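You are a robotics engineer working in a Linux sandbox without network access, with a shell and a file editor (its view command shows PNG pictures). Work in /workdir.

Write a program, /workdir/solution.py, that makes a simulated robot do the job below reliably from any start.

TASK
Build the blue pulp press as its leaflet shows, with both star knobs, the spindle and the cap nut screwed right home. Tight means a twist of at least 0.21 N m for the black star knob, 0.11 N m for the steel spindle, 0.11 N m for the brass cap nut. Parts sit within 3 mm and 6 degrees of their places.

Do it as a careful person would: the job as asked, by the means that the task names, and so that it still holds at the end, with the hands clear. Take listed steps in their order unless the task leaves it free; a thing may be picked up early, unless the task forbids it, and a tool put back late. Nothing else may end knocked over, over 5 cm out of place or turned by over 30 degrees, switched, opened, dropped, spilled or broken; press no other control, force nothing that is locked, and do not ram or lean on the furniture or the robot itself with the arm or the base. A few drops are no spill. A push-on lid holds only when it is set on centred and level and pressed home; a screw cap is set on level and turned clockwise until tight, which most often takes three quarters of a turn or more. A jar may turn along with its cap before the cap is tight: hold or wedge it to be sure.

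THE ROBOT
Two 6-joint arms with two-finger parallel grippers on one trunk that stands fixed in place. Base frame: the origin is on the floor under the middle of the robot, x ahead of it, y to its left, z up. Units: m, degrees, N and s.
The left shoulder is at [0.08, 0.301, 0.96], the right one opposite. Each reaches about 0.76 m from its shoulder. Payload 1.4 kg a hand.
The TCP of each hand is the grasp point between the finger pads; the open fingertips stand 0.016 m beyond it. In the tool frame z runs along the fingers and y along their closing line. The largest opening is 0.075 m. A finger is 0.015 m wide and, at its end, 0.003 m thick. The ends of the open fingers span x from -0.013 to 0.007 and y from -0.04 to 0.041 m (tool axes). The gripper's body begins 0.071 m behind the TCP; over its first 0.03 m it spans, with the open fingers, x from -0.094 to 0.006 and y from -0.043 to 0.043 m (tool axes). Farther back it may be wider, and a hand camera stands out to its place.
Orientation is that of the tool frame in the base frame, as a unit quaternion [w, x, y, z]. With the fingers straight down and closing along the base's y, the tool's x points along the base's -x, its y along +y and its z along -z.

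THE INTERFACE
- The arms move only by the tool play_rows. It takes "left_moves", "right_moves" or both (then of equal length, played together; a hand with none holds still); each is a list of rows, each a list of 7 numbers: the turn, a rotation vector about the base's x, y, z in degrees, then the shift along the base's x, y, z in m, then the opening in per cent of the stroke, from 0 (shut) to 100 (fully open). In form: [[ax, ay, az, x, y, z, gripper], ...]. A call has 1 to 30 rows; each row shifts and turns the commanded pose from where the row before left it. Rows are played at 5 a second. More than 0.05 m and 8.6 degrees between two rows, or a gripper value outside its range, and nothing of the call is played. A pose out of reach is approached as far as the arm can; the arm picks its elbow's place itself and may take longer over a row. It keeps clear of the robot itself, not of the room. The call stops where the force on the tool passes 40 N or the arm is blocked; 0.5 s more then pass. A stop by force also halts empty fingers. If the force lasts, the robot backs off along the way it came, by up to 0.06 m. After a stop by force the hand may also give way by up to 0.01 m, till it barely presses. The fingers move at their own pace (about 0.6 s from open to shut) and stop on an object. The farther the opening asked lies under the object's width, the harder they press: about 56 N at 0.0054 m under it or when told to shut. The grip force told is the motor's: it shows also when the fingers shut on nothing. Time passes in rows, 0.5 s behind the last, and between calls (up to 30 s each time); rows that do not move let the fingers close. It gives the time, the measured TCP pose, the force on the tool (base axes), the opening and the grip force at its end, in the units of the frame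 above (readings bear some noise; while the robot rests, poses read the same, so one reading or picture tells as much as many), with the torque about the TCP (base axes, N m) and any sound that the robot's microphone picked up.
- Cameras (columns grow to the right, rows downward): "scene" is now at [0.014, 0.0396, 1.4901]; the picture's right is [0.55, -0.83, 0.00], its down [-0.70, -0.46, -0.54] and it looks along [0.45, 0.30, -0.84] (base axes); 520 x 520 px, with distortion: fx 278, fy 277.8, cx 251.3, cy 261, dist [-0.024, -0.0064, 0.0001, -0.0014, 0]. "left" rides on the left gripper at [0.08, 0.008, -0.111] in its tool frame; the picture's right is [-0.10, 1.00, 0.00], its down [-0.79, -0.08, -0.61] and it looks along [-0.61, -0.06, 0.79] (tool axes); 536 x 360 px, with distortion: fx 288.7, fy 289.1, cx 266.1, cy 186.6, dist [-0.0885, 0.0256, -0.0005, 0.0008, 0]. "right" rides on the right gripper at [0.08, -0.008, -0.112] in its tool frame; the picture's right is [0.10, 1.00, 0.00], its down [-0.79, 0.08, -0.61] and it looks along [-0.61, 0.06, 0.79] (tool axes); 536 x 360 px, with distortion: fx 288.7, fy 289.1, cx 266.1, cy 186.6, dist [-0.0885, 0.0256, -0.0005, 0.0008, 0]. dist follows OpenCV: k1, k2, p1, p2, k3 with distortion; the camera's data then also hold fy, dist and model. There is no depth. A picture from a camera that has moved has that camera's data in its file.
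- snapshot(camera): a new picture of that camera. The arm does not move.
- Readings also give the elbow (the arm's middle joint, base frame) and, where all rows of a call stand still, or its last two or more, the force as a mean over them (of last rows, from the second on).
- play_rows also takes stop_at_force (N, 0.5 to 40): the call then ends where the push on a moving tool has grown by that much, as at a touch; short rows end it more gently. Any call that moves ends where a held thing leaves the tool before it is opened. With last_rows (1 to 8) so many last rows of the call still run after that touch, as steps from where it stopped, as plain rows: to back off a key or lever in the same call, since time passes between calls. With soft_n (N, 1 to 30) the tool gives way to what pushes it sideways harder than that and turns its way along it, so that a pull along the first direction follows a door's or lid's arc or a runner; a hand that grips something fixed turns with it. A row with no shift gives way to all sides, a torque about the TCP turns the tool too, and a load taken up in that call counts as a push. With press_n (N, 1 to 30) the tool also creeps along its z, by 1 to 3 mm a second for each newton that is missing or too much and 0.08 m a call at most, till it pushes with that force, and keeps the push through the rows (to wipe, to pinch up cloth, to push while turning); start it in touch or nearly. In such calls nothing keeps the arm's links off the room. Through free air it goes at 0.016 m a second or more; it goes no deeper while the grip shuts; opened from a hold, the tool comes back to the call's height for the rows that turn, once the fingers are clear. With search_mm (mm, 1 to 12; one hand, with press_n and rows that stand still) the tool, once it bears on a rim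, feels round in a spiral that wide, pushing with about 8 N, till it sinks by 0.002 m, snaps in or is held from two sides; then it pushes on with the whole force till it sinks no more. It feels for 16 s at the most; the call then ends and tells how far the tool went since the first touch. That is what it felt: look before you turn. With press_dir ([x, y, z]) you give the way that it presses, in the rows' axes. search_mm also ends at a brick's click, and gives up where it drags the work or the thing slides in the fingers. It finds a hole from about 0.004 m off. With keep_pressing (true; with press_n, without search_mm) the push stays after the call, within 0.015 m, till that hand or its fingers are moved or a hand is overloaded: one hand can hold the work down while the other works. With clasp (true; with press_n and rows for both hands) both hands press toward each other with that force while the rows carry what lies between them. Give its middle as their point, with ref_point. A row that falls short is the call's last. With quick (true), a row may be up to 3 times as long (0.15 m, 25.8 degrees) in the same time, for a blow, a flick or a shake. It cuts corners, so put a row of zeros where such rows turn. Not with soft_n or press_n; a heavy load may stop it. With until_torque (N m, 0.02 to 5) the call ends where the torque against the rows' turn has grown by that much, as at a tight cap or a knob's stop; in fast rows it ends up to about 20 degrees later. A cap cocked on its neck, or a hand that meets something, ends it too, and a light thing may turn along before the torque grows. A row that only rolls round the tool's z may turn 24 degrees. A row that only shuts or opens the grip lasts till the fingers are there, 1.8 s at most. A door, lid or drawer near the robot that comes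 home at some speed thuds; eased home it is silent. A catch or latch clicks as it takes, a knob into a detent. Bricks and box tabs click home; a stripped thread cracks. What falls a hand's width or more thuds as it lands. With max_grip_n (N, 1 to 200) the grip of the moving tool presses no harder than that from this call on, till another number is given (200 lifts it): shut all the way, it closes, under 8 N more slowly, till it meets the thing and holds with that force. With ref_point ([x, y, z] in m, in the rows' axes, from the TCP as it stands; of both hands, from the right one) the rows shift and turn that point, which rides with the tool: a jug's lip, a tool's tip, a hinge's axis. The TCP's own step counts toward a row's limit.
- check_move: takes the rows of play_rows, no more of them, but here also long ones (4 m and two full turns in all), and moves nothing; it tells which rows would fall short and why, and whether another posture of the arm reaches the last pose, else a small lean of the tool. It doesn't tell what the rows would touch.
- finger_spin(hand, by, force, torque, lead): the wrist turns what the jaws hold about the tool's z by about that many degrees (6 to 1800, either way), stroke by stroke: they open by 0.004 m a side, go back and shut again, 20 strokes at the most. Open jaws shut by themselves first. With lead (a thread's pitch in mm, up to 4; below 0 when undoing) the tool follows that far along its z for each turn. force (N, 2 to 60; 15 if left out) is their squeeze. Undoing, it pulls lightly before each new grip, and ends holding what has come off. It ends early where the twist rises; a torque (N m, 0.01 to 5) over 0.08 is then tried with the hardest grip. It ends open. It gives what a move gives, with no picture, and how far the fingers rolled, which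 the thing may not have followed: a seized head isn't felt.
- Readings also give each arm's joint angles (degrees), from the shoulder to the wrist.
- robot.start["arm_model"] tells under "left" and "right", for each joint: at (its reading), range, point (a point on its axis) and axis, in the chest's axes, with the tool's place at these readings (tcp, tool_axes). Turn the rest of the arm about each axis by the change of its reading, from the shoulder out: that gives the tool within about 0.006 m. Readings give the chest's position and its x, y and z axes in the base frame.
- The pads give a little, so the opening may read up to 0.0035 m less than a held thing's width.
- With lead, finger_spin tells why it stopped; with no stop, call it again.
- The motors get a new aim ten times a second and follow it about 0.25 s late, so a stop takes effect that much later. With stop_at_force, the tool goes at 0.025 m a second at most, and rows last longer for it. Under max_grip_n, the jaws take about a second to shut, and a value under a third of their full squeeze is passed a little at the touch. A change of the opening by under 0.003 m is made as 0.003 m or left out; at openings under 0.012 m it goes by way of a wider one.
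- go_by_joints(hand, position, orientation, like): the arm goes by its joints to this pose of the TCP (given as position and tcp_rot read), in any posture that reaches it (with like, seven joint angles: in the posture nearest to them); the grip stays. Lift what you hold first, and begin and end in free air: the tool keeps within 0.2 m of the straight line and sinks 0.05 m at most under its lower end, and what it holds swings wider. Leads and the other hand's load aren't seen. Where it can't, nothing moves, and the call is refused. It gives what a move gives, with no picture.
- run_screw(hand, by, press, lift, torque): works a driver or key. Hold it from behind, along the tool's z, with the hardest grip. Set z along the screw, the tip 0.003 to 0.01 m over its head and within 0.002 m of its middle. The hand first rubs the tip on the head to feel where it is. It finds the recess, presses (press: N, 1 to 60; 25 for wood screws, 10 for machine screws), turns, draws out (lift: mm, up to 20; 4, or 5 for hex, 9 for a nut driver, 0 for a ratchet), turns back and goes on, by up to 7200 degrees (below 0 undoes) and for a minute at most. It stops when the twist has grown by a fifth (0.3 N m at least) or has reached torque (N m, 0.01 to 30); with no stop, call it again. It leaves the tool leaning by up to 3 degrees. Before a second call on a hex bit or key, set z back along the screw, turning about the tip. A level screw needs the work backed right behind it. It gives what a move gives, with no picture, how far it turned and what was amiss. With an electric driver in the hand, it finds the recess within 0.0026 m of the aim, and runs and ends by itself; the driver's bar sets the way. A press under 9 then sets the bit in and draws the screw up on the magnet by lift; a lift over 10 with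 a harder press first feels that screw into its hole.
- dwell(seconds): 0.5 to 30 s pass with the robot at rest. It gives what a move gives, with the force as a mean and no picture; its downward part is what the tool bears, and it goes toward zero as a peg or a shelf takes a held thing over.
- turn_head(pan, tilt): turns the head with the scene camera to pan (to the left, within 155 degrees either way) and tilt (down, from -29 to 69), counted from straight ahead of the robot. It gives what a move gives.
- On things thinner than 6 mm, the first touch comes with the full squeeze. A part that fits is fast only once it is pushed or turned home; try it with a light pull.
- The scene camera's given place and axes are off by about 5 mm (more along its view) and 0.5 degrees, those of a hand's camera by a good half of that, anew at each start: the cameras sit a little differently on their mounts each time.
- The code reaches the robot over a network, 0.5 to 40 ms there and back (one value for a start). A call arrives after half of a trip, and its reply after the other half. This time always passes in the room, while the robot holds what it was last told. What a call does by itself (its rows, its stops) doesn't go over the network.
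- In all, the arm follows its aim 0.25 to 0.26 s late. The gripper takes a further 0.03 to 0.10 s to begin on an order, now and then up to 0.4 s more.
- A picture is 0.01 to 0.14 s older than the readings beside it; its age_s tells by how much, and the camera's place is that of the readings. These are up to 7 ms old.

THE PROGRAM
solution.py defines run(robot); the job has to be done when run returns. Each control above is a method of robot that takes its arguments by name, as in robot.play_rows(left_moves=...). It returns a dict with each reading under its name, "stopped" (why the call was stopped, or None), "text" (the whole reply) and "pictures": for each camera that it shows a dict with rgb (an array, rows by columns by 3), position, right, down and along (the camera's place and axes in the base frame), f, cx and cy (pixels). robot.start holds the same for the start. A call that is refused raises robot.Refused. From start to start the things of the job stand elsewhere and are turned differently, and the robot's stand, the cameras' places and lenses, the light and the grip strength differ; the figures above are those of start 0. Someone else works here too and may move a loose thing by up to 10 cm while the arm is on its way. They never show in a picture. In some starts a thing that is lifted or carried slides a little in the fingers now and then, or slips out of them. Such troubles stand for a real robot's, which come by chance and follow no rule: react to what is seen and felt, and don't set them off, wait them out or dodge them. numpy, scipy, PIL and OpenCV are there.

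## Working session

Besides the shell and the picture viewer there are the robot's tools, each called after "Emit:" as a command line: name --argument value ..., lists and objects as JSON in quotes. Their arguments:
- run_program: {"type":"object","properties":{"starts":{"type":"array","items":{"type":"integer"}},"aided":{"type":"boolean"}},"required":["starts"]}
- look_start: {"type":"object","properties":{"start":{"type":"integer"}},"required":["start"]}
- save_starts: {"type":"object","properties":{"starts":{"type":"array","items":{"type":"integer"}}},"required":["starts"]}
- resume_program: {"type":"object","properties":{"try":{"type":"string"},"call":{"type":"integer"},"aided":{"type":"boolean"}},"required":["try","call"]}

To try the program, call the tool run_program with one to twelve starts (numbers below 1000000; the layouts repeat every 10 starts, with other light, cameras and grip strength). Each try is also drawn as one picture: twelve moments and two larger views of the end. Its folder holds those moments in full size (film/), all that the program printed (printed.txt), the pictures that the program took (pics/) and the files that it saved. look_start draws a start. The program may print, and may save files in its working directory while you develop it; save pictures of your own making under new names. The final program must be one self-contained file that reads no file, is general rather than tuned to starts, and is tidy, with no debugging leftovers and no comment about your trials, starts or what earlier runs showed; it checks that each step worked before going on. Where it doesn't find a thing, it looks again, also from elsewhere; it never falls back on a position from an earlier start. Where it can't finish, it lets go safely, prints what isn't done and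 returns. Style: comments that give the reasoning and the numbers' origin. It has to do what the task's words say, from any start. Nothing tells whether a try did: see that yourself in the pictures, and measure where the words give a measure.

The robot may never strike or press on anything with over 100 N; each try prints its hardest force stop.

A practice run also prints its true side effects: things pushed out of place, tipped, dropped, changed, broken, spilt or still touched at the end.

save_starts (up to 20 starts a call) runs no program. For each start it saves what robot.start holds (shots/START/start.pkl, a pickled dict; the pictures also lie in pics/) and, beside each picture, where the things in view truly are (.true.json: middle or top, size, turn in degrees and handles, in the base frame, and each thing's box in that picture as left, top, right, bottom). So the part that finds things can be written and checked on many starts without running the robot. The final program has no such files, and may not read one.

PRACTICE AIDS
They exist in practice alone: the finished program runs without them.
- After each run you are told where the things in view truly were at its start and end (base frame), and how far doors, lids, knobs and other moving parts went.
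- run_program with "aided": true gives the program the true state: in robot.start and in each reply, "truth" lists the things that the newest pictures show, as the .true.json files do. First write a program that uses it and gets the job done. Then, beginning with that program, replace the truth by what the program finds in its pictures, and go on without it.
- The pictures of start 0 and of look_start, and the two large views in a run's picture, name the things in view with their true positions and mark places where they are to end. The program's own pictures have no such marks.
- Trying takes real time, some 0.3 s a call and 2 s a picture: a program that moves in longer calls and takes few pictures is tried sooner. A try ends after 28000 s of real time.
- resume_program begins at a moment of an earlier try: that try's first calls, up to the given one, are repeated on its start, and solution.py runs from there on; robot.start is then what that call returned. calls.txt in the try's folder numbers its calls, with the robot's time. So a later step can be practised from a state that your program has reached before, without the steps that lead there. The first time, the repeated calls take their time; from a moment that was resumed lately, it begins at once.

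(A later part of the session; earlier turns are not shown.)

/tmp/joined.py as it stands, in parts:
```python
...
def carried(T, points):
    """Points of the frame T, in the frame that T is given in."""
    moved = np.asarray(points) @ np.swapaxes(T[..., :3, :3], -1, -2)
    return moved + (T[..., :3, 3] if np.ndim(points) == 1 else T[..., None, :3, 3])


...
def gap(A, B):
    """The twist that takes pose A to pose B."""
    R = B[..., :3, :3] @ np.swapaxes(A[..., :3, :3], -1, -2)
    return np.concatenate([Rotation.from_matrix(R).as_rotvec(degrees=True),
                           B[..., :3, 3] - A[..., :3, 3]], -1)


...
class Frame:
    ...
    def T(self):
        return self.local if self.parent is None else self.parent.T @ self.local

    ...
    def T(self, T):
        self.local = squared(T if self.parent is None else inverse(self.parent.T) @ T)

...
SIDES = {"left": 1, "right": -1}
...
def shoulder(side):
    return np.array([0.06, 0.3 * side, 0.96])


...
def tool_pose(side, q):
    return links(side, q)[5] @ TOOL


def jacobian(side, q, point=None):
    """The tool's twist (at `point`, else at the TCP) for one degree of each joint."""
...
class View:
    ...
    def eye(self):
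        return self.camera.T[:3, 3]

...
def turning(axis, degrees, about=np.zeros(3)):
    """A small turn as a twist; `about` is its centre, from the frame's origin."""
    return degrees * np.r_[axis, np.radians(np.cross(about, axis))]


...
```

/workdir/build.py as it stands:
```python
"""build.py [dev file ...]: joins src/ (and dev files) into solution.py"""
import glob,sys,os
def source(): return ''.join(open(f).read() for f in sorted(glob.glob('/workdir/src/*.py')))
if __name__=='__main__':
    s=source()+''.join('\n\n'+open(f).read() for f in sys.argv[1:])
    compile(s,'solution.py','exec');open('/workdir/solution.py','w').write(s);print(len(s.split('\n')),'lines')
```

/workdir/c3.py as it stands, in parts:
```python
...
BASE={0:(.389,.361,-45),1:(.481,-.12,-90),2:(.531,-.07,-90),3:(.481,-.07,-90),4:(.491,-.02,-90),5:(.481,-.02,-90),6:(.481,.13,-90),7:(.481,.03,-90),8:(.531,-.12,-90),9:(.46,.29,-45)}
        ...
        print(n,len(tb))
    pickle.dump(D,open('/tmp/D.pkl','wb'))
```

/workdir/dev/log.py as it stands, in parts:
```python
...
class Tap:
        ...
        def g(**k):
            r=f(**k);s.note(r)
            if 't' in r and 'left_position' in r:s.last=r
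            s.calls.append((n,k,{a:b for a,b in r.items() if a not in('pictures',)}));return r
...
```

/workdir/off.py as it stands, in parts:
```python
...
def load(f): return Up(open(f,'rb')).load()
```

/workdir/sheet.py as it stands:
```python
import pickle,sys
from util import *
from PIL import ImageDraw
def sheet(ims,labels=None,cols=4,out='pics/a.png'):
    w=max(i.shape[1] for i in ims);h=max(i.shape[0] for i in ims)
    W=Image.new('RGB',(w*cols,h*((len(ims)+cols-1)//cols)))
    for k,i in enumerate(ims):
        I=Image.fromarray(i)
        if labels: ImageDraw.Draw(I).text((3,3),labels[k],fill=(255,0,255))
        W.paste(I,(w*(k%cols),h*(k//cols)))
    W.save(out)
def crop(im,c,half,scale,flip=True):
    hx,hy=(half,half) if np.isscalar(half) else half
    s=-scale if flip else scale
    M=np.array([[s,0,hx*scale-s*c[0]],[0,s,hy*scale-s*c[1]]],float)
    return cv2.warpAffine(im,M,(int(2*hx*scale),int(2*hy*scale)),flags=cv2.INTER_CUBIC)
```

```bash
cd /workdir && cat > c5.py <<'E'
from off import *
from c3 import BASE
D=pickle.load(open('/tmp/D.pkl','rb'))
keys=sorted({d[:2] for d in D})
def feats(d):
    side=SIDES[d[1]];q=d[2];J=jacobian(side,q);T=tool_pose(side,q);R=T[:3,:3]*[1,side,1];F=links(side,q);Z=np.zeros((3,3));p=T[:3,3]
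    cam=carried(d[3],[.08,0,-.111]);B=np.array([*BASE[d[0]][:2],.77])
    tr=lambda M:np.r_[0*np.atleast_2d(M.T).T,np.atleast_2d(M.T).T]
    ro=lambda A,c:np.array([turning(a,1,c-p) for a in A.T]).T
    return dict(off=J,comp=J*d[5],lash=J*np.tanh(d[5]/.1),way=J*d[6],mt=tr(R*1e-3),mr=ro(R*side,cam),xy=tr(np.eye(3)[:,:2]*1e-3),z=tr(np.array([0,0,1e-3])),tilt=ro(np.eye(3)[:,:2],shoulder(side)),
      links=tr(np.c_[F[1][:3,2],F[2][:3,2],F[3][:3,2]]*1e-3),scale=tr((cam-B)*.01),gain=J*(q-[0,20,80,50,90,0])/100,sin=np.c_[J*np.sin(np.radians(q)),J*np.cos(np.radians(q))],noise=J)
FE=[feats(d) for d in D];w=np.array([5,5,5,1000,1000,1000]);b=np.concatenate([gap(tool_pose(SIDES[d[1]],d[2]),d[3])*w for d in D])
def kern(f,lev):
    A=np.concatenate([F[f]*w[:,None] for F in FE]);g=np.repeat([{'all':0,'start':d[0],'arm':keys.index(d[:2]),'view':i}[lev] for i,d in enumerate(D)],6)
    return (A@A.T)*(g[:,None]==g[None]),A
from scipy.optimize import minimize
terms=[(f,l) for f in FE[0] if f!='noise' for l in(('all','start','arm') if f in('xy','z','tilt','scale') else('all','arm'))]+[('noise','view'),('mt','view'),('mr','view')]
Ks=[kern(*t)[0] for t in terms]
from scipy.linalg import block_diag
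K0=block_diag(*[d[4]*w*w[:,None] for d in D])
def nll(x):
    K=K0+sum(np.exp(2*a)*k for a,k in zip(x,Ks));Ki=np.linalg.inv(K);al=Ki@b;M=Ki-np.outer(al,al);nll.al=al
    return b@al/2+np.linalg.slogdet(K)[1]/2,np.array([np.exp(2*a)*(M*k).sum() for a,k in zip(x,Ks)])
r=minimize(nll,np.full(len(Ks),-1.5),jac=True,method='L-BFGS-B',bounds=[(-7,3)]*len(Ks),options=dict(maxiter=80));print(r.fun);nll(r.x)
for t,a in zip(terms,r.x):
    if a>-4.5:
        A=kern(*t)[1];print(t,'%.3f'%np.exp(a),np.exp(2*a)*A.T@nll.al if t[1]=='all' else np.ravel([np.exp(2*a)*(A*nll.al[:,None])[np.repeat([d[:2]==k for d in D],6)].sum(0) for k in keys]) if A.shape[1]==1 else '')
E
python3 c5.py
```

```text
346.61022626905594
('off', 'all') 0.037 [-0.    0.    0.   -0.01 -0.    0.  ]
('off', 'arm') 1.330 
('comp', 'all') 0.146 [0.   0.05 0.05 0.23 0.09 0.  ]
('lash', 'all') 0.137 [0.   0.06 0.   0.14 0.19 0.02]
('way', 'all') 0.090 [-0.18 -0.06 -0.01 -0.03 -0.09 -0.07]
('mt', 'all') 0.966 [-1.13 -0.36 -1.13]
('mt', 'arm') 0.189 
('mr', 'all') 0.047 [-0.05 -0.04 -0.  ]
('mr', 'arm') 0.039 
('xy', 'all') 0.152 [-0.01 -0.  ]
('xy', 'start') 0.215 
('xy', 'arm') 6.166 
('z', 'all') 1.650 [-1.49]
('z', 'start') 0.955 [-0.31  0.3  -0.26 -0.16 -1.03  0.37  0.3   0.29  0.27  0.07 -0.16 -0.35  0.27  0.19 -0.35  0.04]
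('z', 'arm') 0.901 [-0.27  0.27 -0.23 -0.14 -0.91  0.33  0.27  0.26  0.24  0.06 -0.14 -0.31  0.24  0.17 -0.31  0.03]
('tilt', 'all') 0.831 [-0.02 -1.16]
('tilt', 'arm') 0.270 
('links', 'all') 0.024 [0. 0. 0.]
('links', 'arm') 0.486 
('scale', 'all') 0.156 [0.14]
('scale', 'arm') 0.081 [-0.04  0.01 -0.02  0.04 -0.06  0.06  0.05  0.02  0.01  0.02  0.   -0.03  0.05  0.   -0.06 -0.01]
('gain', 'arm') 0.019 
('sin', 'all') 0.011 [-0.01 -0.   -0.   -0.    0.   -0.    0.    0.   -0.   -0.    0.   -0.01]
('sin', 'arm') 0.021 
('mt', 'view') 0.296 
('mr', 'view') 0.045 
```

```bash
cd /workdir; ls; wc -l src/*.py dev/*.py
```

```text
F.pkl
G.pkl
build.py
c1.py
c2.py
c3.py
c4.py
c5.py
cams.pkl
cams2.pkl
dev
ed.py
exp
kin.py
lay.py
lay2.py
m1.py
m2.py
m3.py
m4.py
m5.py
m6.py
m7.py
off.py
old
pics
plot.py
runs
sheet.py
shots
solution.py
src
start0
util.py
  342 src/10_shapes.py
   51 src/20_parts.py
  140 src/30_kinematics.py
  173 src/40_vision.py
  148 src/45_search.py
  129 src/50_arm.py
  151 src/60_room.py
  109 src/70_survey.py
   42 dev/log.py
   19 dev/t_survey.py
 1304 total
```

```bash
cd /workdir; cat src/00*.py src/10*.py src/20*.py
```

```text
"""Builds the blue pulp press in the order of its leaflet.

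Lengths are in m and angles in degrees, but shapes are drawn up in mm. A pose is a
4 x 4 matrix; most functions also take whole stacks of them.
"""
import copy
import itertools

import cv2
import numpy as np
from scipy.optimize import least_squares
from scipy.sparse.csgraph import dijkstra
from scipy.spatial import ConvexHull, cKDTree
from scipy.spatial.distance import cdist
from scipy.spatial.transform import Rotation

MM = 0.001


# ---------------------------------------------------------------------------- poses

def shift(x=0.0, y=0.0, z=0.0):
    x, y, z = np.broadcast_arrays(x, y, z)
    T = np.tile(np.eye(4), x.shape + (1, 1))
    T[..., :3, 3] = np.stack([x, y, z], -1)
    return T


def turn(axis, degrees):
    a = np.radians(degrees)
    i, j = {"x": (1, 2), "y": (2, 0), "z": (0, 1)}[axis]
    T = np.tile(np.eye(4), np.shape(a) + (1, 1))
    T[..., i, i] = T[..., j, j] = np.cos(a)
    T[..., j, i], T[..., i, j] = np.sin(a), -np.sin(a)
    return T


def pose(R, p):
    T = shift(*np.moveaxis(np.asarray(p, float), -1, 0))
    T[..., :3, :3] = R
    return T


def inverse(T):
    R = np.swapaxes(T[..., :3, :3], -1, -2)
    return pose(R, -(R @ T[..., :3, 3:])[..., 0])


def squared(T):
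    """T with its axes at right angles again; rounding errors would grow with each update."""
    U, _, V = np.linalg.svd(T[:3, :3])
    return pose(U @ V, T[:3, 3])


def carried(T, points):
    """Points of the frame T, in the frame that T is given in."""
    moved = np.asarray(points) @ np.swapaxes(T[..., :3, :3], -1, -2)
    return moved + (T[..., :3, 3] if np.ndim(points) == 1 else T[..., None, :3, 3])


def nudged(T, twist):
    """T turned about its own origin (twist[:3]) and shifted (twist[3:]), in outer axes."""
    R = Rotation.from_rotvec(twist[..., :3], degrees=True).as_matrix()
    return pose(R @ T[..., :3, :3], T[..., :3, 3] + twist[..., 3:])


def gap(A, B):
    """The twist that takes pose A to pose B."""
    R = B[..., :3, :3] @ np.swapaxes(A[..., :3, :3], -1, -2)
    return np.concatenate([Rotation.from_matrix(R).as_rotvec(degrees=True),
                           B[..., :3, 3] - A[..., :3, 3]], -1)


def norm(v):
    return np.sqrt(np.sum(np.square(v), -1))


def unit(v):
    return v / (norm(v)[..., None] + 1e-12)


def bearing(v):
    return np.degrees(np.arctan2(v[..., 1], v[..., 0]))


def wrapped(angle, period=360):
    return (angle + period / 2) % period - period / 2


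def lean(T):
    """Angle between a pose's z and the vertical."""
    return np.degrees(np.arccos(np.clip(T[..., 2, 2], -1, 1)))


def grid(*axes):
    return [a.ravel() for a in np.meshgrid(*axes, indexing="ij")]


class Frame:
    """A pose that may ride on another: a part on the press or in a hand, a hand's camera."""

    def __init__(self, local, parent=None):
        self.local, self.parent = local, parent

    @property
    def T(self):
        return self.local if self.parent is None else self.parent.T @ self.local

    @T.setter
    def T(self, T):
        self.local = squared(T if self.parent is None else inverse(self.parent.T) @ T)

    def attach(self, parent):
        T, self.parent = self.T, parent
        self.T = T

    def chain(self):
        return [self] + (self.parent.chain() if self.parent else [])


# --------------------------------------------------------------------------- solids
# One description of each thing serves for its edges in a picture, for what it hides
# and for the room that the arms have to leave it.

EDGE_STEP = 2 * MM      # about 3 px in a hand's close view: samples are near independent


def steps(length, least=2):
    """Evenly spread fractions along an edge."""
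    n = max(least, int(length / EDGE_STEP))
    return (np.arange(n)[:, None] + 0.5) / n


class Tube:
    """A cylinder or cone about z. `seen` lists the edges worth matching: the rims at its
    bottom and top, the bore's rims over and under, and the sides."""

    def __init__(self, z0, z1, r, bore=0, top=None, at=np.eye(4), seen="btous"):
        self.z0, self.z1, self.r0, self.bore = z0 * MM, z1 * MM, r * MM, bore * MM
        self.r1 = self.r0 if top is None else top * MM
        self.at, self.seen = at, seen

    def radius(self, z):
        return self.r0 + (self.r1 - self.r0) * (z - self.z0) / (self.z1 - self.z0)

    @staticmethod
    def ring(r, z):
        a = 2 * np.pi * steps(2 * np.pi * r, 12)
        c, s = np.cos(a), np.sin(a)
        return np.c_[r * c, r * s, z + 0 * a], np.c_[-s, c, 0 * a]

    def rims(self):
        for key, r, z in (("b", self.r0, self.z0), ("t", self.r1, self.z1),
                          ("o", self.bore, self.z1), ("u", self.bore, self.z0)):
            if key in self.seen and r > 0:
                yield self.ring(r, z)

    def skin(self):
        heights = np.linspace(self.z0, self.z1, 2 + int((self.z1 - self.z0) / (15 * MM)))
        return np.concatenate([self.ring(self.radius(z), z)[0][::4] for z in heights])

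    def sides(self, eye):
        r, d = self.radius(eye[2]), norm(eye[:2])
        if "s" in self.seen and abs(r) < d:
            for a in np.arctan2(eye[1], eye[0]) + np.array([-1, 1]) * np.arccos(r / d):
                u = np.array([np.cos(a), np.sin(a)])
                yield segment(np.r_[self.r0 * u, self.z0], np.r_[self.r1 * u, self.z1])

    def blocks(self, P, D, slack):
        """Whether the segments from P to P + D run through it, deeper than `slack`."""
        dz = np.where(np.abs(D[:, 2]) < 1e-9, 1e-9, D[:, 2])
        ends = (np.array([[self.z0 + slack], [self.z1 - slack]]) - P[:, 2]) / dz
        t0, t1 = np.maximum(ends.min(0), 0), np.minimum(ends.max(0), 1)
        p, d = P[:, :2], D[:, :2]
        nearest = np.clip(-(p * d).sum(1) / ((d * d).sum(1) + 1e-15), t0, t1)
        t = np.stack([t0, nearest, t1])
        r = norm(p + d * t[..., None])
        inside = (r < self.radius(P[:, 2] + t * dz) - slack).any(0)
        return (t1 > t0) & inside & (r.max(0) > (self.bore + slack if self.bore else -1))

    def distance(self, P):
        r, z = norm(P[:, :2]), P[:, 2]
        aside = r - self.radius(np.clip(z, self.z0, self.z1))
        return outside(np.maximum(aside, self.bore - r) if self.bore else aside,
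                       np.maximum(z - self.z1, self.z0 - z))


class Hull:
    """The convex body round some points, with no edges to match."""

    def __init__(self, corners, at=np.eye(4)):
        self.corners, self.at = np.array(corners) * MM, at
        self.planes = np.unique(ConvexHull(self.corners).equations.round(9), axis=0)

    def rims(self):
        return ()

    def sides(self, eye):
        return ()

    def skin(self):
        return self.corners

    def blocks(self, P, D, slack):
        rate = D @ self.planes[:, :3].T
        rate[np.abs(rate) < 1e-9] = 1e-9
        t = -(P @ self.planes[:, :3].T + self.planes[:, 3] + slack) / rate
        return np.where(rate < 0, t, 0).max(1) < np.where(rate > 0, t, 1).min(1).clip(None, 1)

    def distance(self, P):
        return (P @ self.planes[:, :3].T + self.planes[:, 3]).max(1)


class Prism(Hull):
    """A convex outline drawn up along z."""

    def __init__(self, z0, z1, outline, at=np.eye(4), seen="bts"):
        super().__init__([(x, y, z) for z in (z0, z1) for x, y in outline], at)
        self.loops, self.seen = self.corners.reshape(2, -1, 3), seen

    def rims(self):
        for key, loop in zip("bt", self.loops):
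            if key in self.seen:
                sides = np.roll(loop, -1, 0) - loop
                run = np.r_[0, np.cumsum(norm(sides))]
                along = steps(run[-1])[:, 0] * run[-1]
                i = np.searchsorted(run, along) - 1
                yield loop[i] + unit(sides[i]) * (along - run[i])[:, None], unit(sides[i])

    def sides(self, eye):
        if "s" in self.seen:
            low, high = self.loops
            a = wrapped(bearing(low - eye) - bearing(low.mean(0) - eye))
            for i in (a.argmin(), a.argmax()):
                yield segment(low[i], high[i])

    def skin(self):
        return np.concatenate([self.corners] + [P[::5] for P, _ in self.rims()])


class Outline(Hull):
    """A line of edges that hides nothing."""

    def __init__(self, corners, at=np.eye(4)):
        self.corners, self.at = np.array(corners) * MM, at

    def rims(self):
        return [segment(a, b) for a, b in zip(self.corners, self.corners[1:])]

    def blocks(self, P, D, slack):
        return np.zeros(len(P), bool)

    def distance(self, P):
        return np.ones(len(P))


def segment(a, b):
    t = steps(norm(b - a))
    return a + t * (b - a), np.tile(unit(b - a), (len(t), 1))


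def outside(a, b):
    """Distance from a body, given the distances across it and along it."""
    return np.where((a > 0) & (b > 0), np.hypot(a, b), np.maximum(a, b))


def rounded(centres, r):
    """Outline round circles of radius r whose centres are listed anticlockwise."""
    c = np.array(centres, float)
    facing = bearing(np.roll(c, -1, 0) - c) - 90
    points = []
    for centre, start, end in zip(c, np.roll(facing, 1), facing):
        a = np.radians(start + np.linspace(0, (end - start) % 360, 5))
        points += list(centre + r * np.c_[np.cos(a), np.sin(a)])
    return points


def box(x0, x1, y0, y1, r=0):
    corners = [(x1 - r, y0 + r), (x1 - r, y1 - r), (x0 + r, y1 - r), (x0 + r, y0 + r)]
    return rounded(corners, r) if r else corners


def at(x=0, y=0, z=0):
    return shift(x * MM, y * MM, z * MM)


class Shape:
    """Solids that make up one rigid thing."""

    def __init__(self, *solids):
        self.solids = [(s, inverse(s.at)) for s in solids]
        self.skin = np.concatenate([carried(s.at, s.skin()) for s in solids])
        self.centre = (self.skin.min(0) + self.skin.max(0)) / 2
        self.radius = norm(self.skin - self.centre).max()
        self.rims = [(np.zeros((0, 3)),) * 2]
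        for s in solids:
            middle = s.skin().mean(0)[2]
            for P, tangent in s.rims():
                # Where a rim only runs through a neighbouring solid there is no edge.
                probe = carried(s.at, P + [0, 0, MM] * np.sign(middle - P[:, 2:]))
                open_ = np.ones(len(P), bool)
                for other, back in self.solids:
                    if other is not s:
                        open_ &= other.distance(carried(back, probe)) > -0.1 * MM
                self.rims.append((carried(s.at, P[open_]), tangent[open_] @ s.at[:3, :3].T))

    def edges(self, eye):
        """Points on its edges as seen from `eye`, and the edges' directions there."""
        found = list(self.rims)
        for s, back in self.solids:
            found += [(carried(s.at, P), tangent @ s.at[:3, :3].T)
                      for P, tangent in s.sides(carried(back, eye))]
        return [np.concatenate(a) for a in zip(*found)]

    def hides(self, P, eye):
        hidden = np.zeros(len(P), bool)
        near = np.flatnonzero(passing(P, eye, self.centre[None])[:, 0] < self.radius + MM)
        for s, back in self.solids if len(near) else ():
            Q = carried(back, P[near])
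            hidden[near] |= s.blocks(Q, carried(back, eye) - Q, 0.3 * MM)
        return hidden

    def distance(self, P):
        return np.min([s.distance(carried(back, P)) for s, back in self.solids], 0)


def passing(P, eye, centres):
    """How near the lines of sight from `eye` to the points P pass the centres."""
    D, C = P - eye, centres - eye
    along, length = D @ C.T, (D * D).sum(1)[:, None] + 1e-12
    t = np.clip(along / length, 0, 1)
    return np.sqrt(np.maximum((C * C).sum(1) - 2 * t * along + t * t * length, 0))


class Thing(Frame):
    def __init__(self, name, shape, T, parent=None):
        super().__init__(T, parent)
        self.name, self.shape = name, shape

    def hides(self, P, eye):
        back = inverse(self.T)
        return self.shape.hides(carried(back, P), carried(back, eye))


# ------------------------------------------------------------------------ the press
# Sizes in mm, measured in close pictures of the parts. Each part's origin is the middle
# of its underside as it sits in the press. The base's x runs through both rods and its
# tongue points along -y.

RODS = (-75, 75)
ROD_TOP = 176
CUP_RING = -82.4

SHAPES = {
    "base": Shape(
        Prism(0, 11.5, box(-97.7, 97.7, -53.7, 53.7, 18), seen="bt"),
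        Prism(0, 11.5, box(-30.8, 30.8, -112.7, 0, 18), seen="bt"),
        Tube(11.5, 15, 24.5, 22.4, at=at(y=CUP_RING), seen="o"),
        Tube(11.5, 46, 39.2, top=30.3, seen="bs"),
        Tube(46, 52.5, 46.5, seen="t"),
        Tube(46, 60.3, 51.7, 46.3, seen="btos"),
        *[Tube(11.5, 62, 15.4, top=11.9, at=at(x)) for x in RODS],
        *[Tube(62, ROD_TOP, 3.85, at=at(x), seen="ts") for x in RODS]),
    "cup": Shape(Tube(0, 32, 21.5, 19.7, top=23, seen="btos"), Tube(0, 2, 19.7, seen="")),
    "dish": Shape(
        Tube(0, 22, 46, 43, seen="btos"), Tube(0, 4, 43, seen="t"), Tube(4, 13, 3, seen="s"),
        Tube(45, 74, 7, at=at(z=8) @ turn("x", 90), seen="ts"),
        *[Prism(4, 12, box(35, 43, -4, 4), at=turn("z", a), seen="")
          for a in (45, 135, 225, 315)]),
    "disc": Shape(Tube(0, 14, 29, 4.1)),
    "basket": Shape(Tube(0, 60, 34, 31)),
    "ram": Shape(Tube(0, 8, 30), Tube(8, 60, 10.6)),
    "pillar": Shape(Tube(0, 80, 10, 5.3)),
    "yoke": Shape(
        Prism(0, 18, box(-66, -10, -10, 10), seen="bt"),
        Prism(0, 18, box(10, 66, -10, 10), seen="bt"),
        Tube(0, 18, 17.9, 8, seen="bts"), Tube(18, 22, 13, 9, seen="btos"),
        *[Tube(0, 18, 14.9, 4.5, at=at(x)) for x in RODS]),
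    "knob": Shape(
        Prism(7, 21, rounded([(11.5 * np.sin(a), -11.5 * np.cos(a))
                              for a in np.radians(range(0, 360, 72))], 5)),
        Tube(0, 7, 9, seen="bs"), Tube(20.5, 21, 4, seen="t")),
    "spindle": Shape(
        Tube(0, 36, 6.7, seen="bs"), Tube(36, 52, 14.5), Tube(52, 75.5, 5, seen="ts"),
        Tube(75.5, 86, 3, seen="ts")),
    "wheel": Shape(Tube(0, 8, 40, 31), Tube(0, 24, 13, 5.4, seen="tos")),
    "nut": Shape(Tube(0, 11, 12, seen="bs"), Tube(11, 16, 10.5, top=8, seen="s"),
                 Tube(16, 19.5, 8, top=3, seen="s")),
    "holder": Shape(
        Prism(0, 7.5, box(-26, 26, -75, 75, 6), seen="bt"),
        Tube(7.5, 47, 14, 8, at=at(y=52), seen="btos"),
        *[Tube(7.5, 30, 3.5, at=at(y=y), seen="") for y in (-4, -54)]),
}cat: 'src/00*.py': No such file or directory
```

```bash
cd /workdir; cat src/30*.py src/40*.py
```

```text
# ----------------------------------------------------------------------- the arms' build
# From robot.start["arm_model"]. Of the seven joints that are read, the third never moves;
# the other six are: swing, shoulder, elbow, and the wrist's pitch, yaw and roll.
# `side` is 1 for the left arm and -1 for the right, its mirror image.

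SIDES = {"left": 1, "right": -1}
LOWEST = np.array([-148, -88, 2, -88, 2, -118.0])
HIGHEST = np.array([173, 118, 175, 88, 178, 118.0])
UPPER_ARM, FOREARM, WRIST = 0.264, np.hypot(0.245, 0.06), 0.074
CROOK = np.degrees(np.arctan2(0.06, 0.245))     # the elbow's reading with the arm straight
TOOL = shift(0.044, 0, 0.1663)                  # the TCP, from where yaw and roll axes meet
STIFFNESS = np.radians([80, 80, 80, 10, 10, 10])    # N m a degree, from force against lag
DOWN = turn("y", 180)                           # fingers down, camera towards -x
WIDEST = 0.075


def shoulder(side):
    return np.array([0.06, 0.3 * side, 0.96])


def links(side, q):
    """The frames that follow the six joints. Each link lies along its frame's z."""
    q = np.moveaxis(q, -1, 0)
    swing = shift(*shoulder(side)) @ turn("z", -side * q[0])
    upper = swing @ shift(0.02) @ turn("y", q[1])
    fore = upper @ shift(z=UPPER_ARM) @ turn("y", q[2] - CROOK)
    pitch = fore @ shift(z=FOREARM) @ turn("y", q[3] + CROOK)
    yaw = pitch @ shift(z=WRIST) @ turn("x", -side * (q[4] - 90))
    return swing, upper, fore, pitch, yaw, yaw @ turn("z", -side * q[5])


def tool_pose(side, q):
    return links(side, q)[5] @ TOOL


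def jacobian(side, q, point=None):
    """The tool's twist (at `point`, else at the TCP) for one degree of each joint."""
    frames = links(side, q)
    point = (frames[5] @ TOOL)[:3, 3] if point is None else point
    columns = []
    for T, axis, sign in zip(frames, (2, 1, 1, 1, 0, 2), (-side, 1, 1, 1, -side, -side)):
        w = sign * T[:3, axis]
        columns.append(np.r_[w, np.radians(np.cross(w, point - T[:3, 3]))])
    return np.array(columns).T


def joints_for(side, T):
    """Joint angles for a tool pose, elbow up. Out of reach, the arm comes out straight."""
    x, z = T[..., :3, 0], T[..., :3, 2]
    wrist = (T @ inverse(TOOL))[..., :3, 3] - shoulder(side)
    swing = turn("z", bearing(wrist))
    out, across = swing[..., :3, 0], swing[..., :3, 1]
    pitch = np.arctan2((z * out).sum(-1), z[..., 2]) % (2 * np.pi)
    a = norm(wrist[..., :2]) - 0.02 - WRIST * np.sin(pitch)
    b = wrist[..., 2] - WRIST * np.cos(pitch)
    bend = np.arccos(np.clip((a * a + b * b - UPPER_ARM ** 2 - FOREARM ** 2)
                             / (2 * UPPER_ARM * FOREARM), -1, 1))
    lift = np.arctan2(a, b) - np.arctan2(FOREARM * np.sin(bend),
                                         UPPER_ARM + FOREARM * np.cos(bend))
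    yaw = np.arccos(np.clip(-side * (z * across).sum(-1), -1, 1))
    x0 = (swing @ turn("y", np.degrees(pitch)))[..., :3, 0]
    roll = -side * np.arctan2((np.cross(x0, x) * z).sum(-1), (x0 * x).sum(-1))
    lift, bend, pitch, yaw, roll = np.degrees([lift, bend, pitch, yaw, roll])
    return np.stack([-side * bearing(wrist), lift, bend + CROOK,
                     pitch - lift - bend - CROOK, yaw, roll], -1)


def leeway(q):
    """Degrees to the nearest joint limit. An elbow within 10 degrees of straight counts as
    one, for there the robot's own solution strays, and so does a wrist near gimbal lock."""
    low = np.maximum(LOWEST, [-180, -180, CROOK + 10, -180, 15, -180])
    high = np.minimum(HIGHEST, [180, 180, 180, 180, 165, 180])
    return np.minimum(q - low, high - q).min(-1)


# The hand in its tool frame, in mm, measured in pictures. A finger is a wedge; its sections
# are (z, back edge's x, thickness), and its front face lies at x = 7.
FINGER = [(16, -6, 3), (-12, -30, 7.5), (-54, -67, 25), (-70, -80, 25)]
# The left hand's finger outlines as its camera sees them, y counted from each pad's face.
FINGER_OUTLINES = {
    -1: [(-38, -1.1, -22.4), (-5.6, 0.6, 13.9), (5.7, 0, 16.3), (7.1, -2.2, 15.7),
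         (7.1, -7.1, -11.6), (6.9, -24.8, -53.4), (7, -24.7, -61)],
    1: [(-29.8, 1, -13.6), (-5.9, 0.2, 14.9), (5.5, 0.6, 17.1), (6.8, 2.9, 16.5),
        (7.2, 7.6, -11.7), (6.5, 24, -49.2), (4.7, 25.3, -66)]}


def hand_shape(opening):
    """Fingers and rail, for what they hide."""
    solids = [Prism(-90, -66, box(-94, 8, -50, 50), seen="")]
    for sign in (-1, 1):
        for pair in zip(FINGER, FINGER[1:]):
            solids.append(Hull([(x, sign * y, z) for z, back, thick in pair
                                for x in (back - 1, 8) for y in (0, thick + 1)],
                               shift(y=sign * opening / 2)))
    return Shape(*solids)


def finger_outlines(side, opening):
    return Shape(*[Outline(np.array(line) * [1, side, 1], shift(y=sign * side * opening / 2))
                   for sign, line in FINGER_OUTLINES.items()])


def finger_balls(opening):
    balls = []
    for z in (14, 7, -1, -11, -23, -37, -51, -63):
        back, thick = (np.interp(-z, [-f[0] for f in FINGER], [f[i] for f in FINGER])
                       for i in (1, 2))
        r = max(thick / 2, 2)
        for x in np.linspace(back + r, 7 - r, 3 if z > 5 else 4):
            balls += [(x, sign * (opening / MM / 2 + r), z, r) for sign in (-1, 1)]
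    return np.array(balls) * MM


def body_balls(side):
    """Balls (x, y, z, radius) that cover the arm short of its fingers, link by link."""
    hand = [(x, y, -80, 13) for x in (-4, -24, -44, -64, -84) for y in (-34, -12, 12, 34)]
    hand += [(-44, 0, -105, 30), (-44, 0, -135, 30), (-82, 0, -97, 16),
             (87, 8 * side, -120, 19), (62, 6 * side, -123, 8), (45, 4 * side, -124, 8),
             (28, 3 * side, -125, 8), (10, 0, -125, 10)]
    upper = [(0, 0, z, 48) for z in (150, 205, 264)]
    fore = [(-58 * (1 - z / 252), 0, z, 40) for z in range(0, 250, 50)] + [(0, 0, 252, 43)]
    pitch = [(0, 0, 74, 35), (-55, 0, 74, 37), (-45, 0, 30, 30)]
    return [np.array(b) * MM for b in (upper, fore, pitch, hand)]


def arm_balls(side, q, extra=np.zeros((0, 4))):
    """The arm as balls in the base frame, with `extra` ones that ride on the tool."""
    frames = links(side, q)
    upper, fore, pitch, hand = body_balls(side)
    groups = [(frames[1], upper), (frames[2], fore), (frames[3], pitch),
              (frames[5] @ TOOL, np.r_[hand, extra])]
    return (np.concatenate([carried(T, b[:, :3]) for T, b in groups], -2),
            np.concatenate([b[:, 3] for _, b in groups]))


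# The robot's own trunk: the beam that carries both shoulders and the post of its head.
TRUNK = Thing("trunk", Shape(Prism(700, 905, box(-70, 155, -430, 430), seen=""),
                             Tube(900, 1450, 45, at=at(-30), seen="")), np.eye(4))


# --------------------------------------------------------------------------- pictures

class View:
    """A picture, the frame of its camera, and the hands and arms that stood in its way."""

    def __init__(self, picture, camera, hands, balls):
        self.rgb, self.camera, self.hands, self.balls = picture["rgb"], camera, hands, balls
        self.focal = np.array([picture["f"], picture["fy"]])
        self.middle = np.array([picture["cx"], picture["cy"]])
        self.lens = picture["dist"]
        self.size = np.array(self.rgb.shape[1::-1])
        self.slope = slopes(self.rgb)

    @property
    def eye(self):
        return self.camera.T[:3, 3]

    def project(self, P):
        """Pixels of points; those behind the camera or far aside land outside the picture."""
        C = carried(inverse(self.camera.T), P)
        xy = C[..., :2] / np.maximum(C[..., 2:], 1e-6)
        x, y, rr = xy[..., 0], xy[..., 1], np.square(xy).sum(-1)
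        k1, k2, p1, p2, k3 = self.lens
        bent = (xy * (1 + rr * (k1 + rr * (k2 + rr * k3)))[..., None]
                + np.stack([2 * p1 * x * y + p2 * (rr + 2 * x * x),
                            2 * p2 * x * y + p1 * (rr + 2 * y * y)], -1))
        return np.where((rr < 2.2)[..., None], bent * self.focal + self.middle, -99.0)

    def inside(self, uv):
        return ((uv > 3) & (uv < self.size - 4)).all(-1)

    def shows(self, P, things):
        """Which of the points are in the picture with nothing in front of them."""
        shown = self.inside(self.project(P))
        shown[shown] = in_sight(P[shown], self.eye, self.hands + list(things), self.balls)
        return shown

    def edges(self, thing, things):
        """A thing's visible edge points, their pixels, the normals there, and how much each
        counts: samples that lie within 3 px of each other tell nothing new."""
        T = thing.T
        P, tangent = thing.shape.edges(carried(inverse(T), self.eye))
        P, tangent = carried(T, P), tangent @ T[:3, :3].T
        shown = self.shows(P, things)
        P, tangent = P[shown], tangent[shown]
        uv = self.project(P)
        along = (self.project(P + 0.1 * EDGE_STEP * tangent) - uv) * 10
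        return P, uv, unit(along)[:, ::-1] * [-1, 1], np.minimum(norm(along) / 3, 1)

    def contrast(self, uv, normal):
        """The colour's slope across and along the expected edges."""
        gx, gy = (sampled(g, uv) for g in self.slope)
        nx, ny = normal[..., :1], normal[..., 1:]
        return norm(gx * nx + gy * ny), norm(gx * ny - gy * nx)

    def match(self, uv, normal, reach):
        """Offset to the best edge within `reach` px along each normal, and its clearness."""
        offsets = np.arange(-reach, reach + 0.01, 0.5)
        a, b = self.contrast(uv[:, None] + offsets[:, None] * normal[:, None], normal[:, None])
        peak = np.zeros(a.shape, bool)
        peak[:, 1:-1] = (a[:, 1:-1] > a[:, :-2]) & (a[:, 1:-1] >= a[:, 2:])
        merit = (peak & (a > 1.5 * b)) * np.minimum(a, CLEAR_EDGE)
        merit = merit * np.exp(-2 * (offsets / reach) ** 2)
        i, j = np.arange(len(uv)), merit.argmax(1).clip(1, len(offsets) - 2)
        before, top, after = a[i, j - 1], a[i, j], a[i, j + 1]
        summit = 0.25 * (before - after) / np.minimum(before - 2 * top + after, -1e-9)
        found = merit[i, j] > 0
        return (np.where(found, offsets[j] + summit, 0),
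                found * np.clip((top - FAINT_EDGE) / (CLEAR_EDGE - FAINT_EDGE), 0, 1))


# Slopes as a share of the local brightness for each px: the cameras' grain stays under the
# first figure, and the outline of a white part on the white table reaches about half the second.
FAINT_EDGE, CLEAR_EDGE = 0.02, 0.09


def slopes(rgb):
    smooth = cv2.GaussianBlur(rgb.astype(np.float32), (0, 0), 0.7)
    level = cv2.GaussianBlur(smooth.mean(2), (0, 0), 3)[..., None] + 30
    return [cv2.Scharr(smooth, -1, *d) / (32 * level) for d in ((1, 0), (0, 1))]


def sampled(image, uv):
    """An image's values at a table of pixels."""
    return cv2.remap(image, uv.astype(np.float32), None, cv2.INTER_LINEAR)


def in_sight(P, eye, things, balls):
    clear = (passing(P, eye, balls[:, :3]) > balls[:, 3]).all(1)
    for thing in things:
        clear[clear] = ~thing.hides(P[clear], eye)
    return clear


def spread(turns=(0, 0, 0), shifts=(0, 0, 0)):
    """How far a frame may be off: one column of twist for each unit of its prior."""
    return np.diag(np.r_[np.broadcast_to(turns, 3), np.broadcast_to(shifts, 3) * MM])


def fit(views, subjects, things, freedom, reaches=(8, 8, 5, 5, 3, 3, 2, 2)):
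    """Moves the frames in `freedom` till the subjects' edges lie on those of the pictures.

    `things` may hide them. Returns the share of each subject's edges that was found, the
    length of edge in view (in samples), and each frame's remaining covariance.
    """
    ends = np.cumsum([A.shape[1] for A in freedom.values()])
    blocks = {frame: slice(end - A.shape[1], end)
              for (frame, A), end in zip(freedom.items(), ends)}
    state = np.zeros(ends[-1])
    for reach in reaches:
        rows, offsets, weights = [np.zeros((0, len(state)))], [[]], [[]]
        found, in_view = dict.fromkeys(subjects, 0), dict.fromkeys(subjects, 1e-9)
        for view, thing in itertools.product(views, subjects):
            P, uv, normal, share = view.edges(thing, things)
            if len(P) == 0:
                continue
            offset, clear = view.match(uv, normal, reach)
            found[thing] += share @ ((np.abs(offset) < 1) * np.minimum(4 * clear, 1))
            in_view[thing] += share.sum()
            pull = np.stack([((view.project(P + 1e-5 * e) - uv) * normal).sum(1) / 1e-5
                             for e in np.eye(3)], 1)
            J = np.zeros((len(P), len(state)))
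            for sign, chain in ((1, thing.chain()), (-1, view.camera.chain())):
                for frame in (f for f in chain if f in freedom):
                    lever = np.radians(np.cross(P - frame.T[:3, 3], pull))
                    J[:, blocks[frame]] += sign * np.c_[lever, pull] @ freedom[frame]
            rows.append(J), offsets.append(offset), weights.append(share * clear)
        J, offset, weight = map(np.concatenate, (rows, offsets, weights))
        step = np.zeros(len(state))
        for _ in range(4):
            w = weight / (1 + ((offset - J @ step) / (reach / 4)) ** 2)
            information = J.T @ (J * w[:, None]) + np.eye(len(state))
            step = np.linalg.solve(information, J.T @ (w * offset) - state)
        state += step
        changes = {f: inverse(f.T) @ nudged(f.T, A @ step[blocks[f]]) for f, A in freedom.items()}
        for frame, change in changes.items():
            frame.local = squared(frame.local @ change)
    doubt = np.linalg.inv(information)
    return ({t: found[t] / in_view[t] for t in subjects}, in_view,
            {f: A @ doubt[blocks[f], blocks[f]] @ A.T for f, A in freedom.items()})


def hunt(views, subjects, things, frame, twists):
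    """Gives `frame` the one of many small twists that lays most edges on the pictures'."""
    motions = nudged(frame.T, twists) @ inverse(frame.T)
    merit = np.zeros(len(twists))
    for view in views:
        riding = frame in view.camera.chain()
        for thing in subjects:
            P, _, normal, share = view.edges(thing, things)
            every = max(1, len(P) // 120)
            if len(P):
                uv = view.project(carried(inverse(motions) if riding else motions, P[::every]))
                a, b = view.contrast(uv, normal[None, ::every])
                merit += every * np.clip(a - b, 0, CLEAR_EDGE / 2) @ share[::every]
    frame.T = nudged(frame.T, twists[merit.argmax()])


def twist_grid(*directions):
    """All sums of multiples: each direction is (twist, how many times either way)."""
    counts = grid(*[np.arange(-n, n + 1) for _, n in directions])
    return sum(np.outer(c, twist) for c, (twist, _) in zip(counts, directions))


def turning(axis, degrees, about=np.zeros(3)):
    """A small turn as a twist; `about` is its centre, from the frame's origin."""
    return degrees * np.r_[axis, np.radians(np.cross(about, axis))]


def sliding(axis, mm):
    return np.r_[0, 0, 0, np.asarray(axis) * mm * MM]
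```

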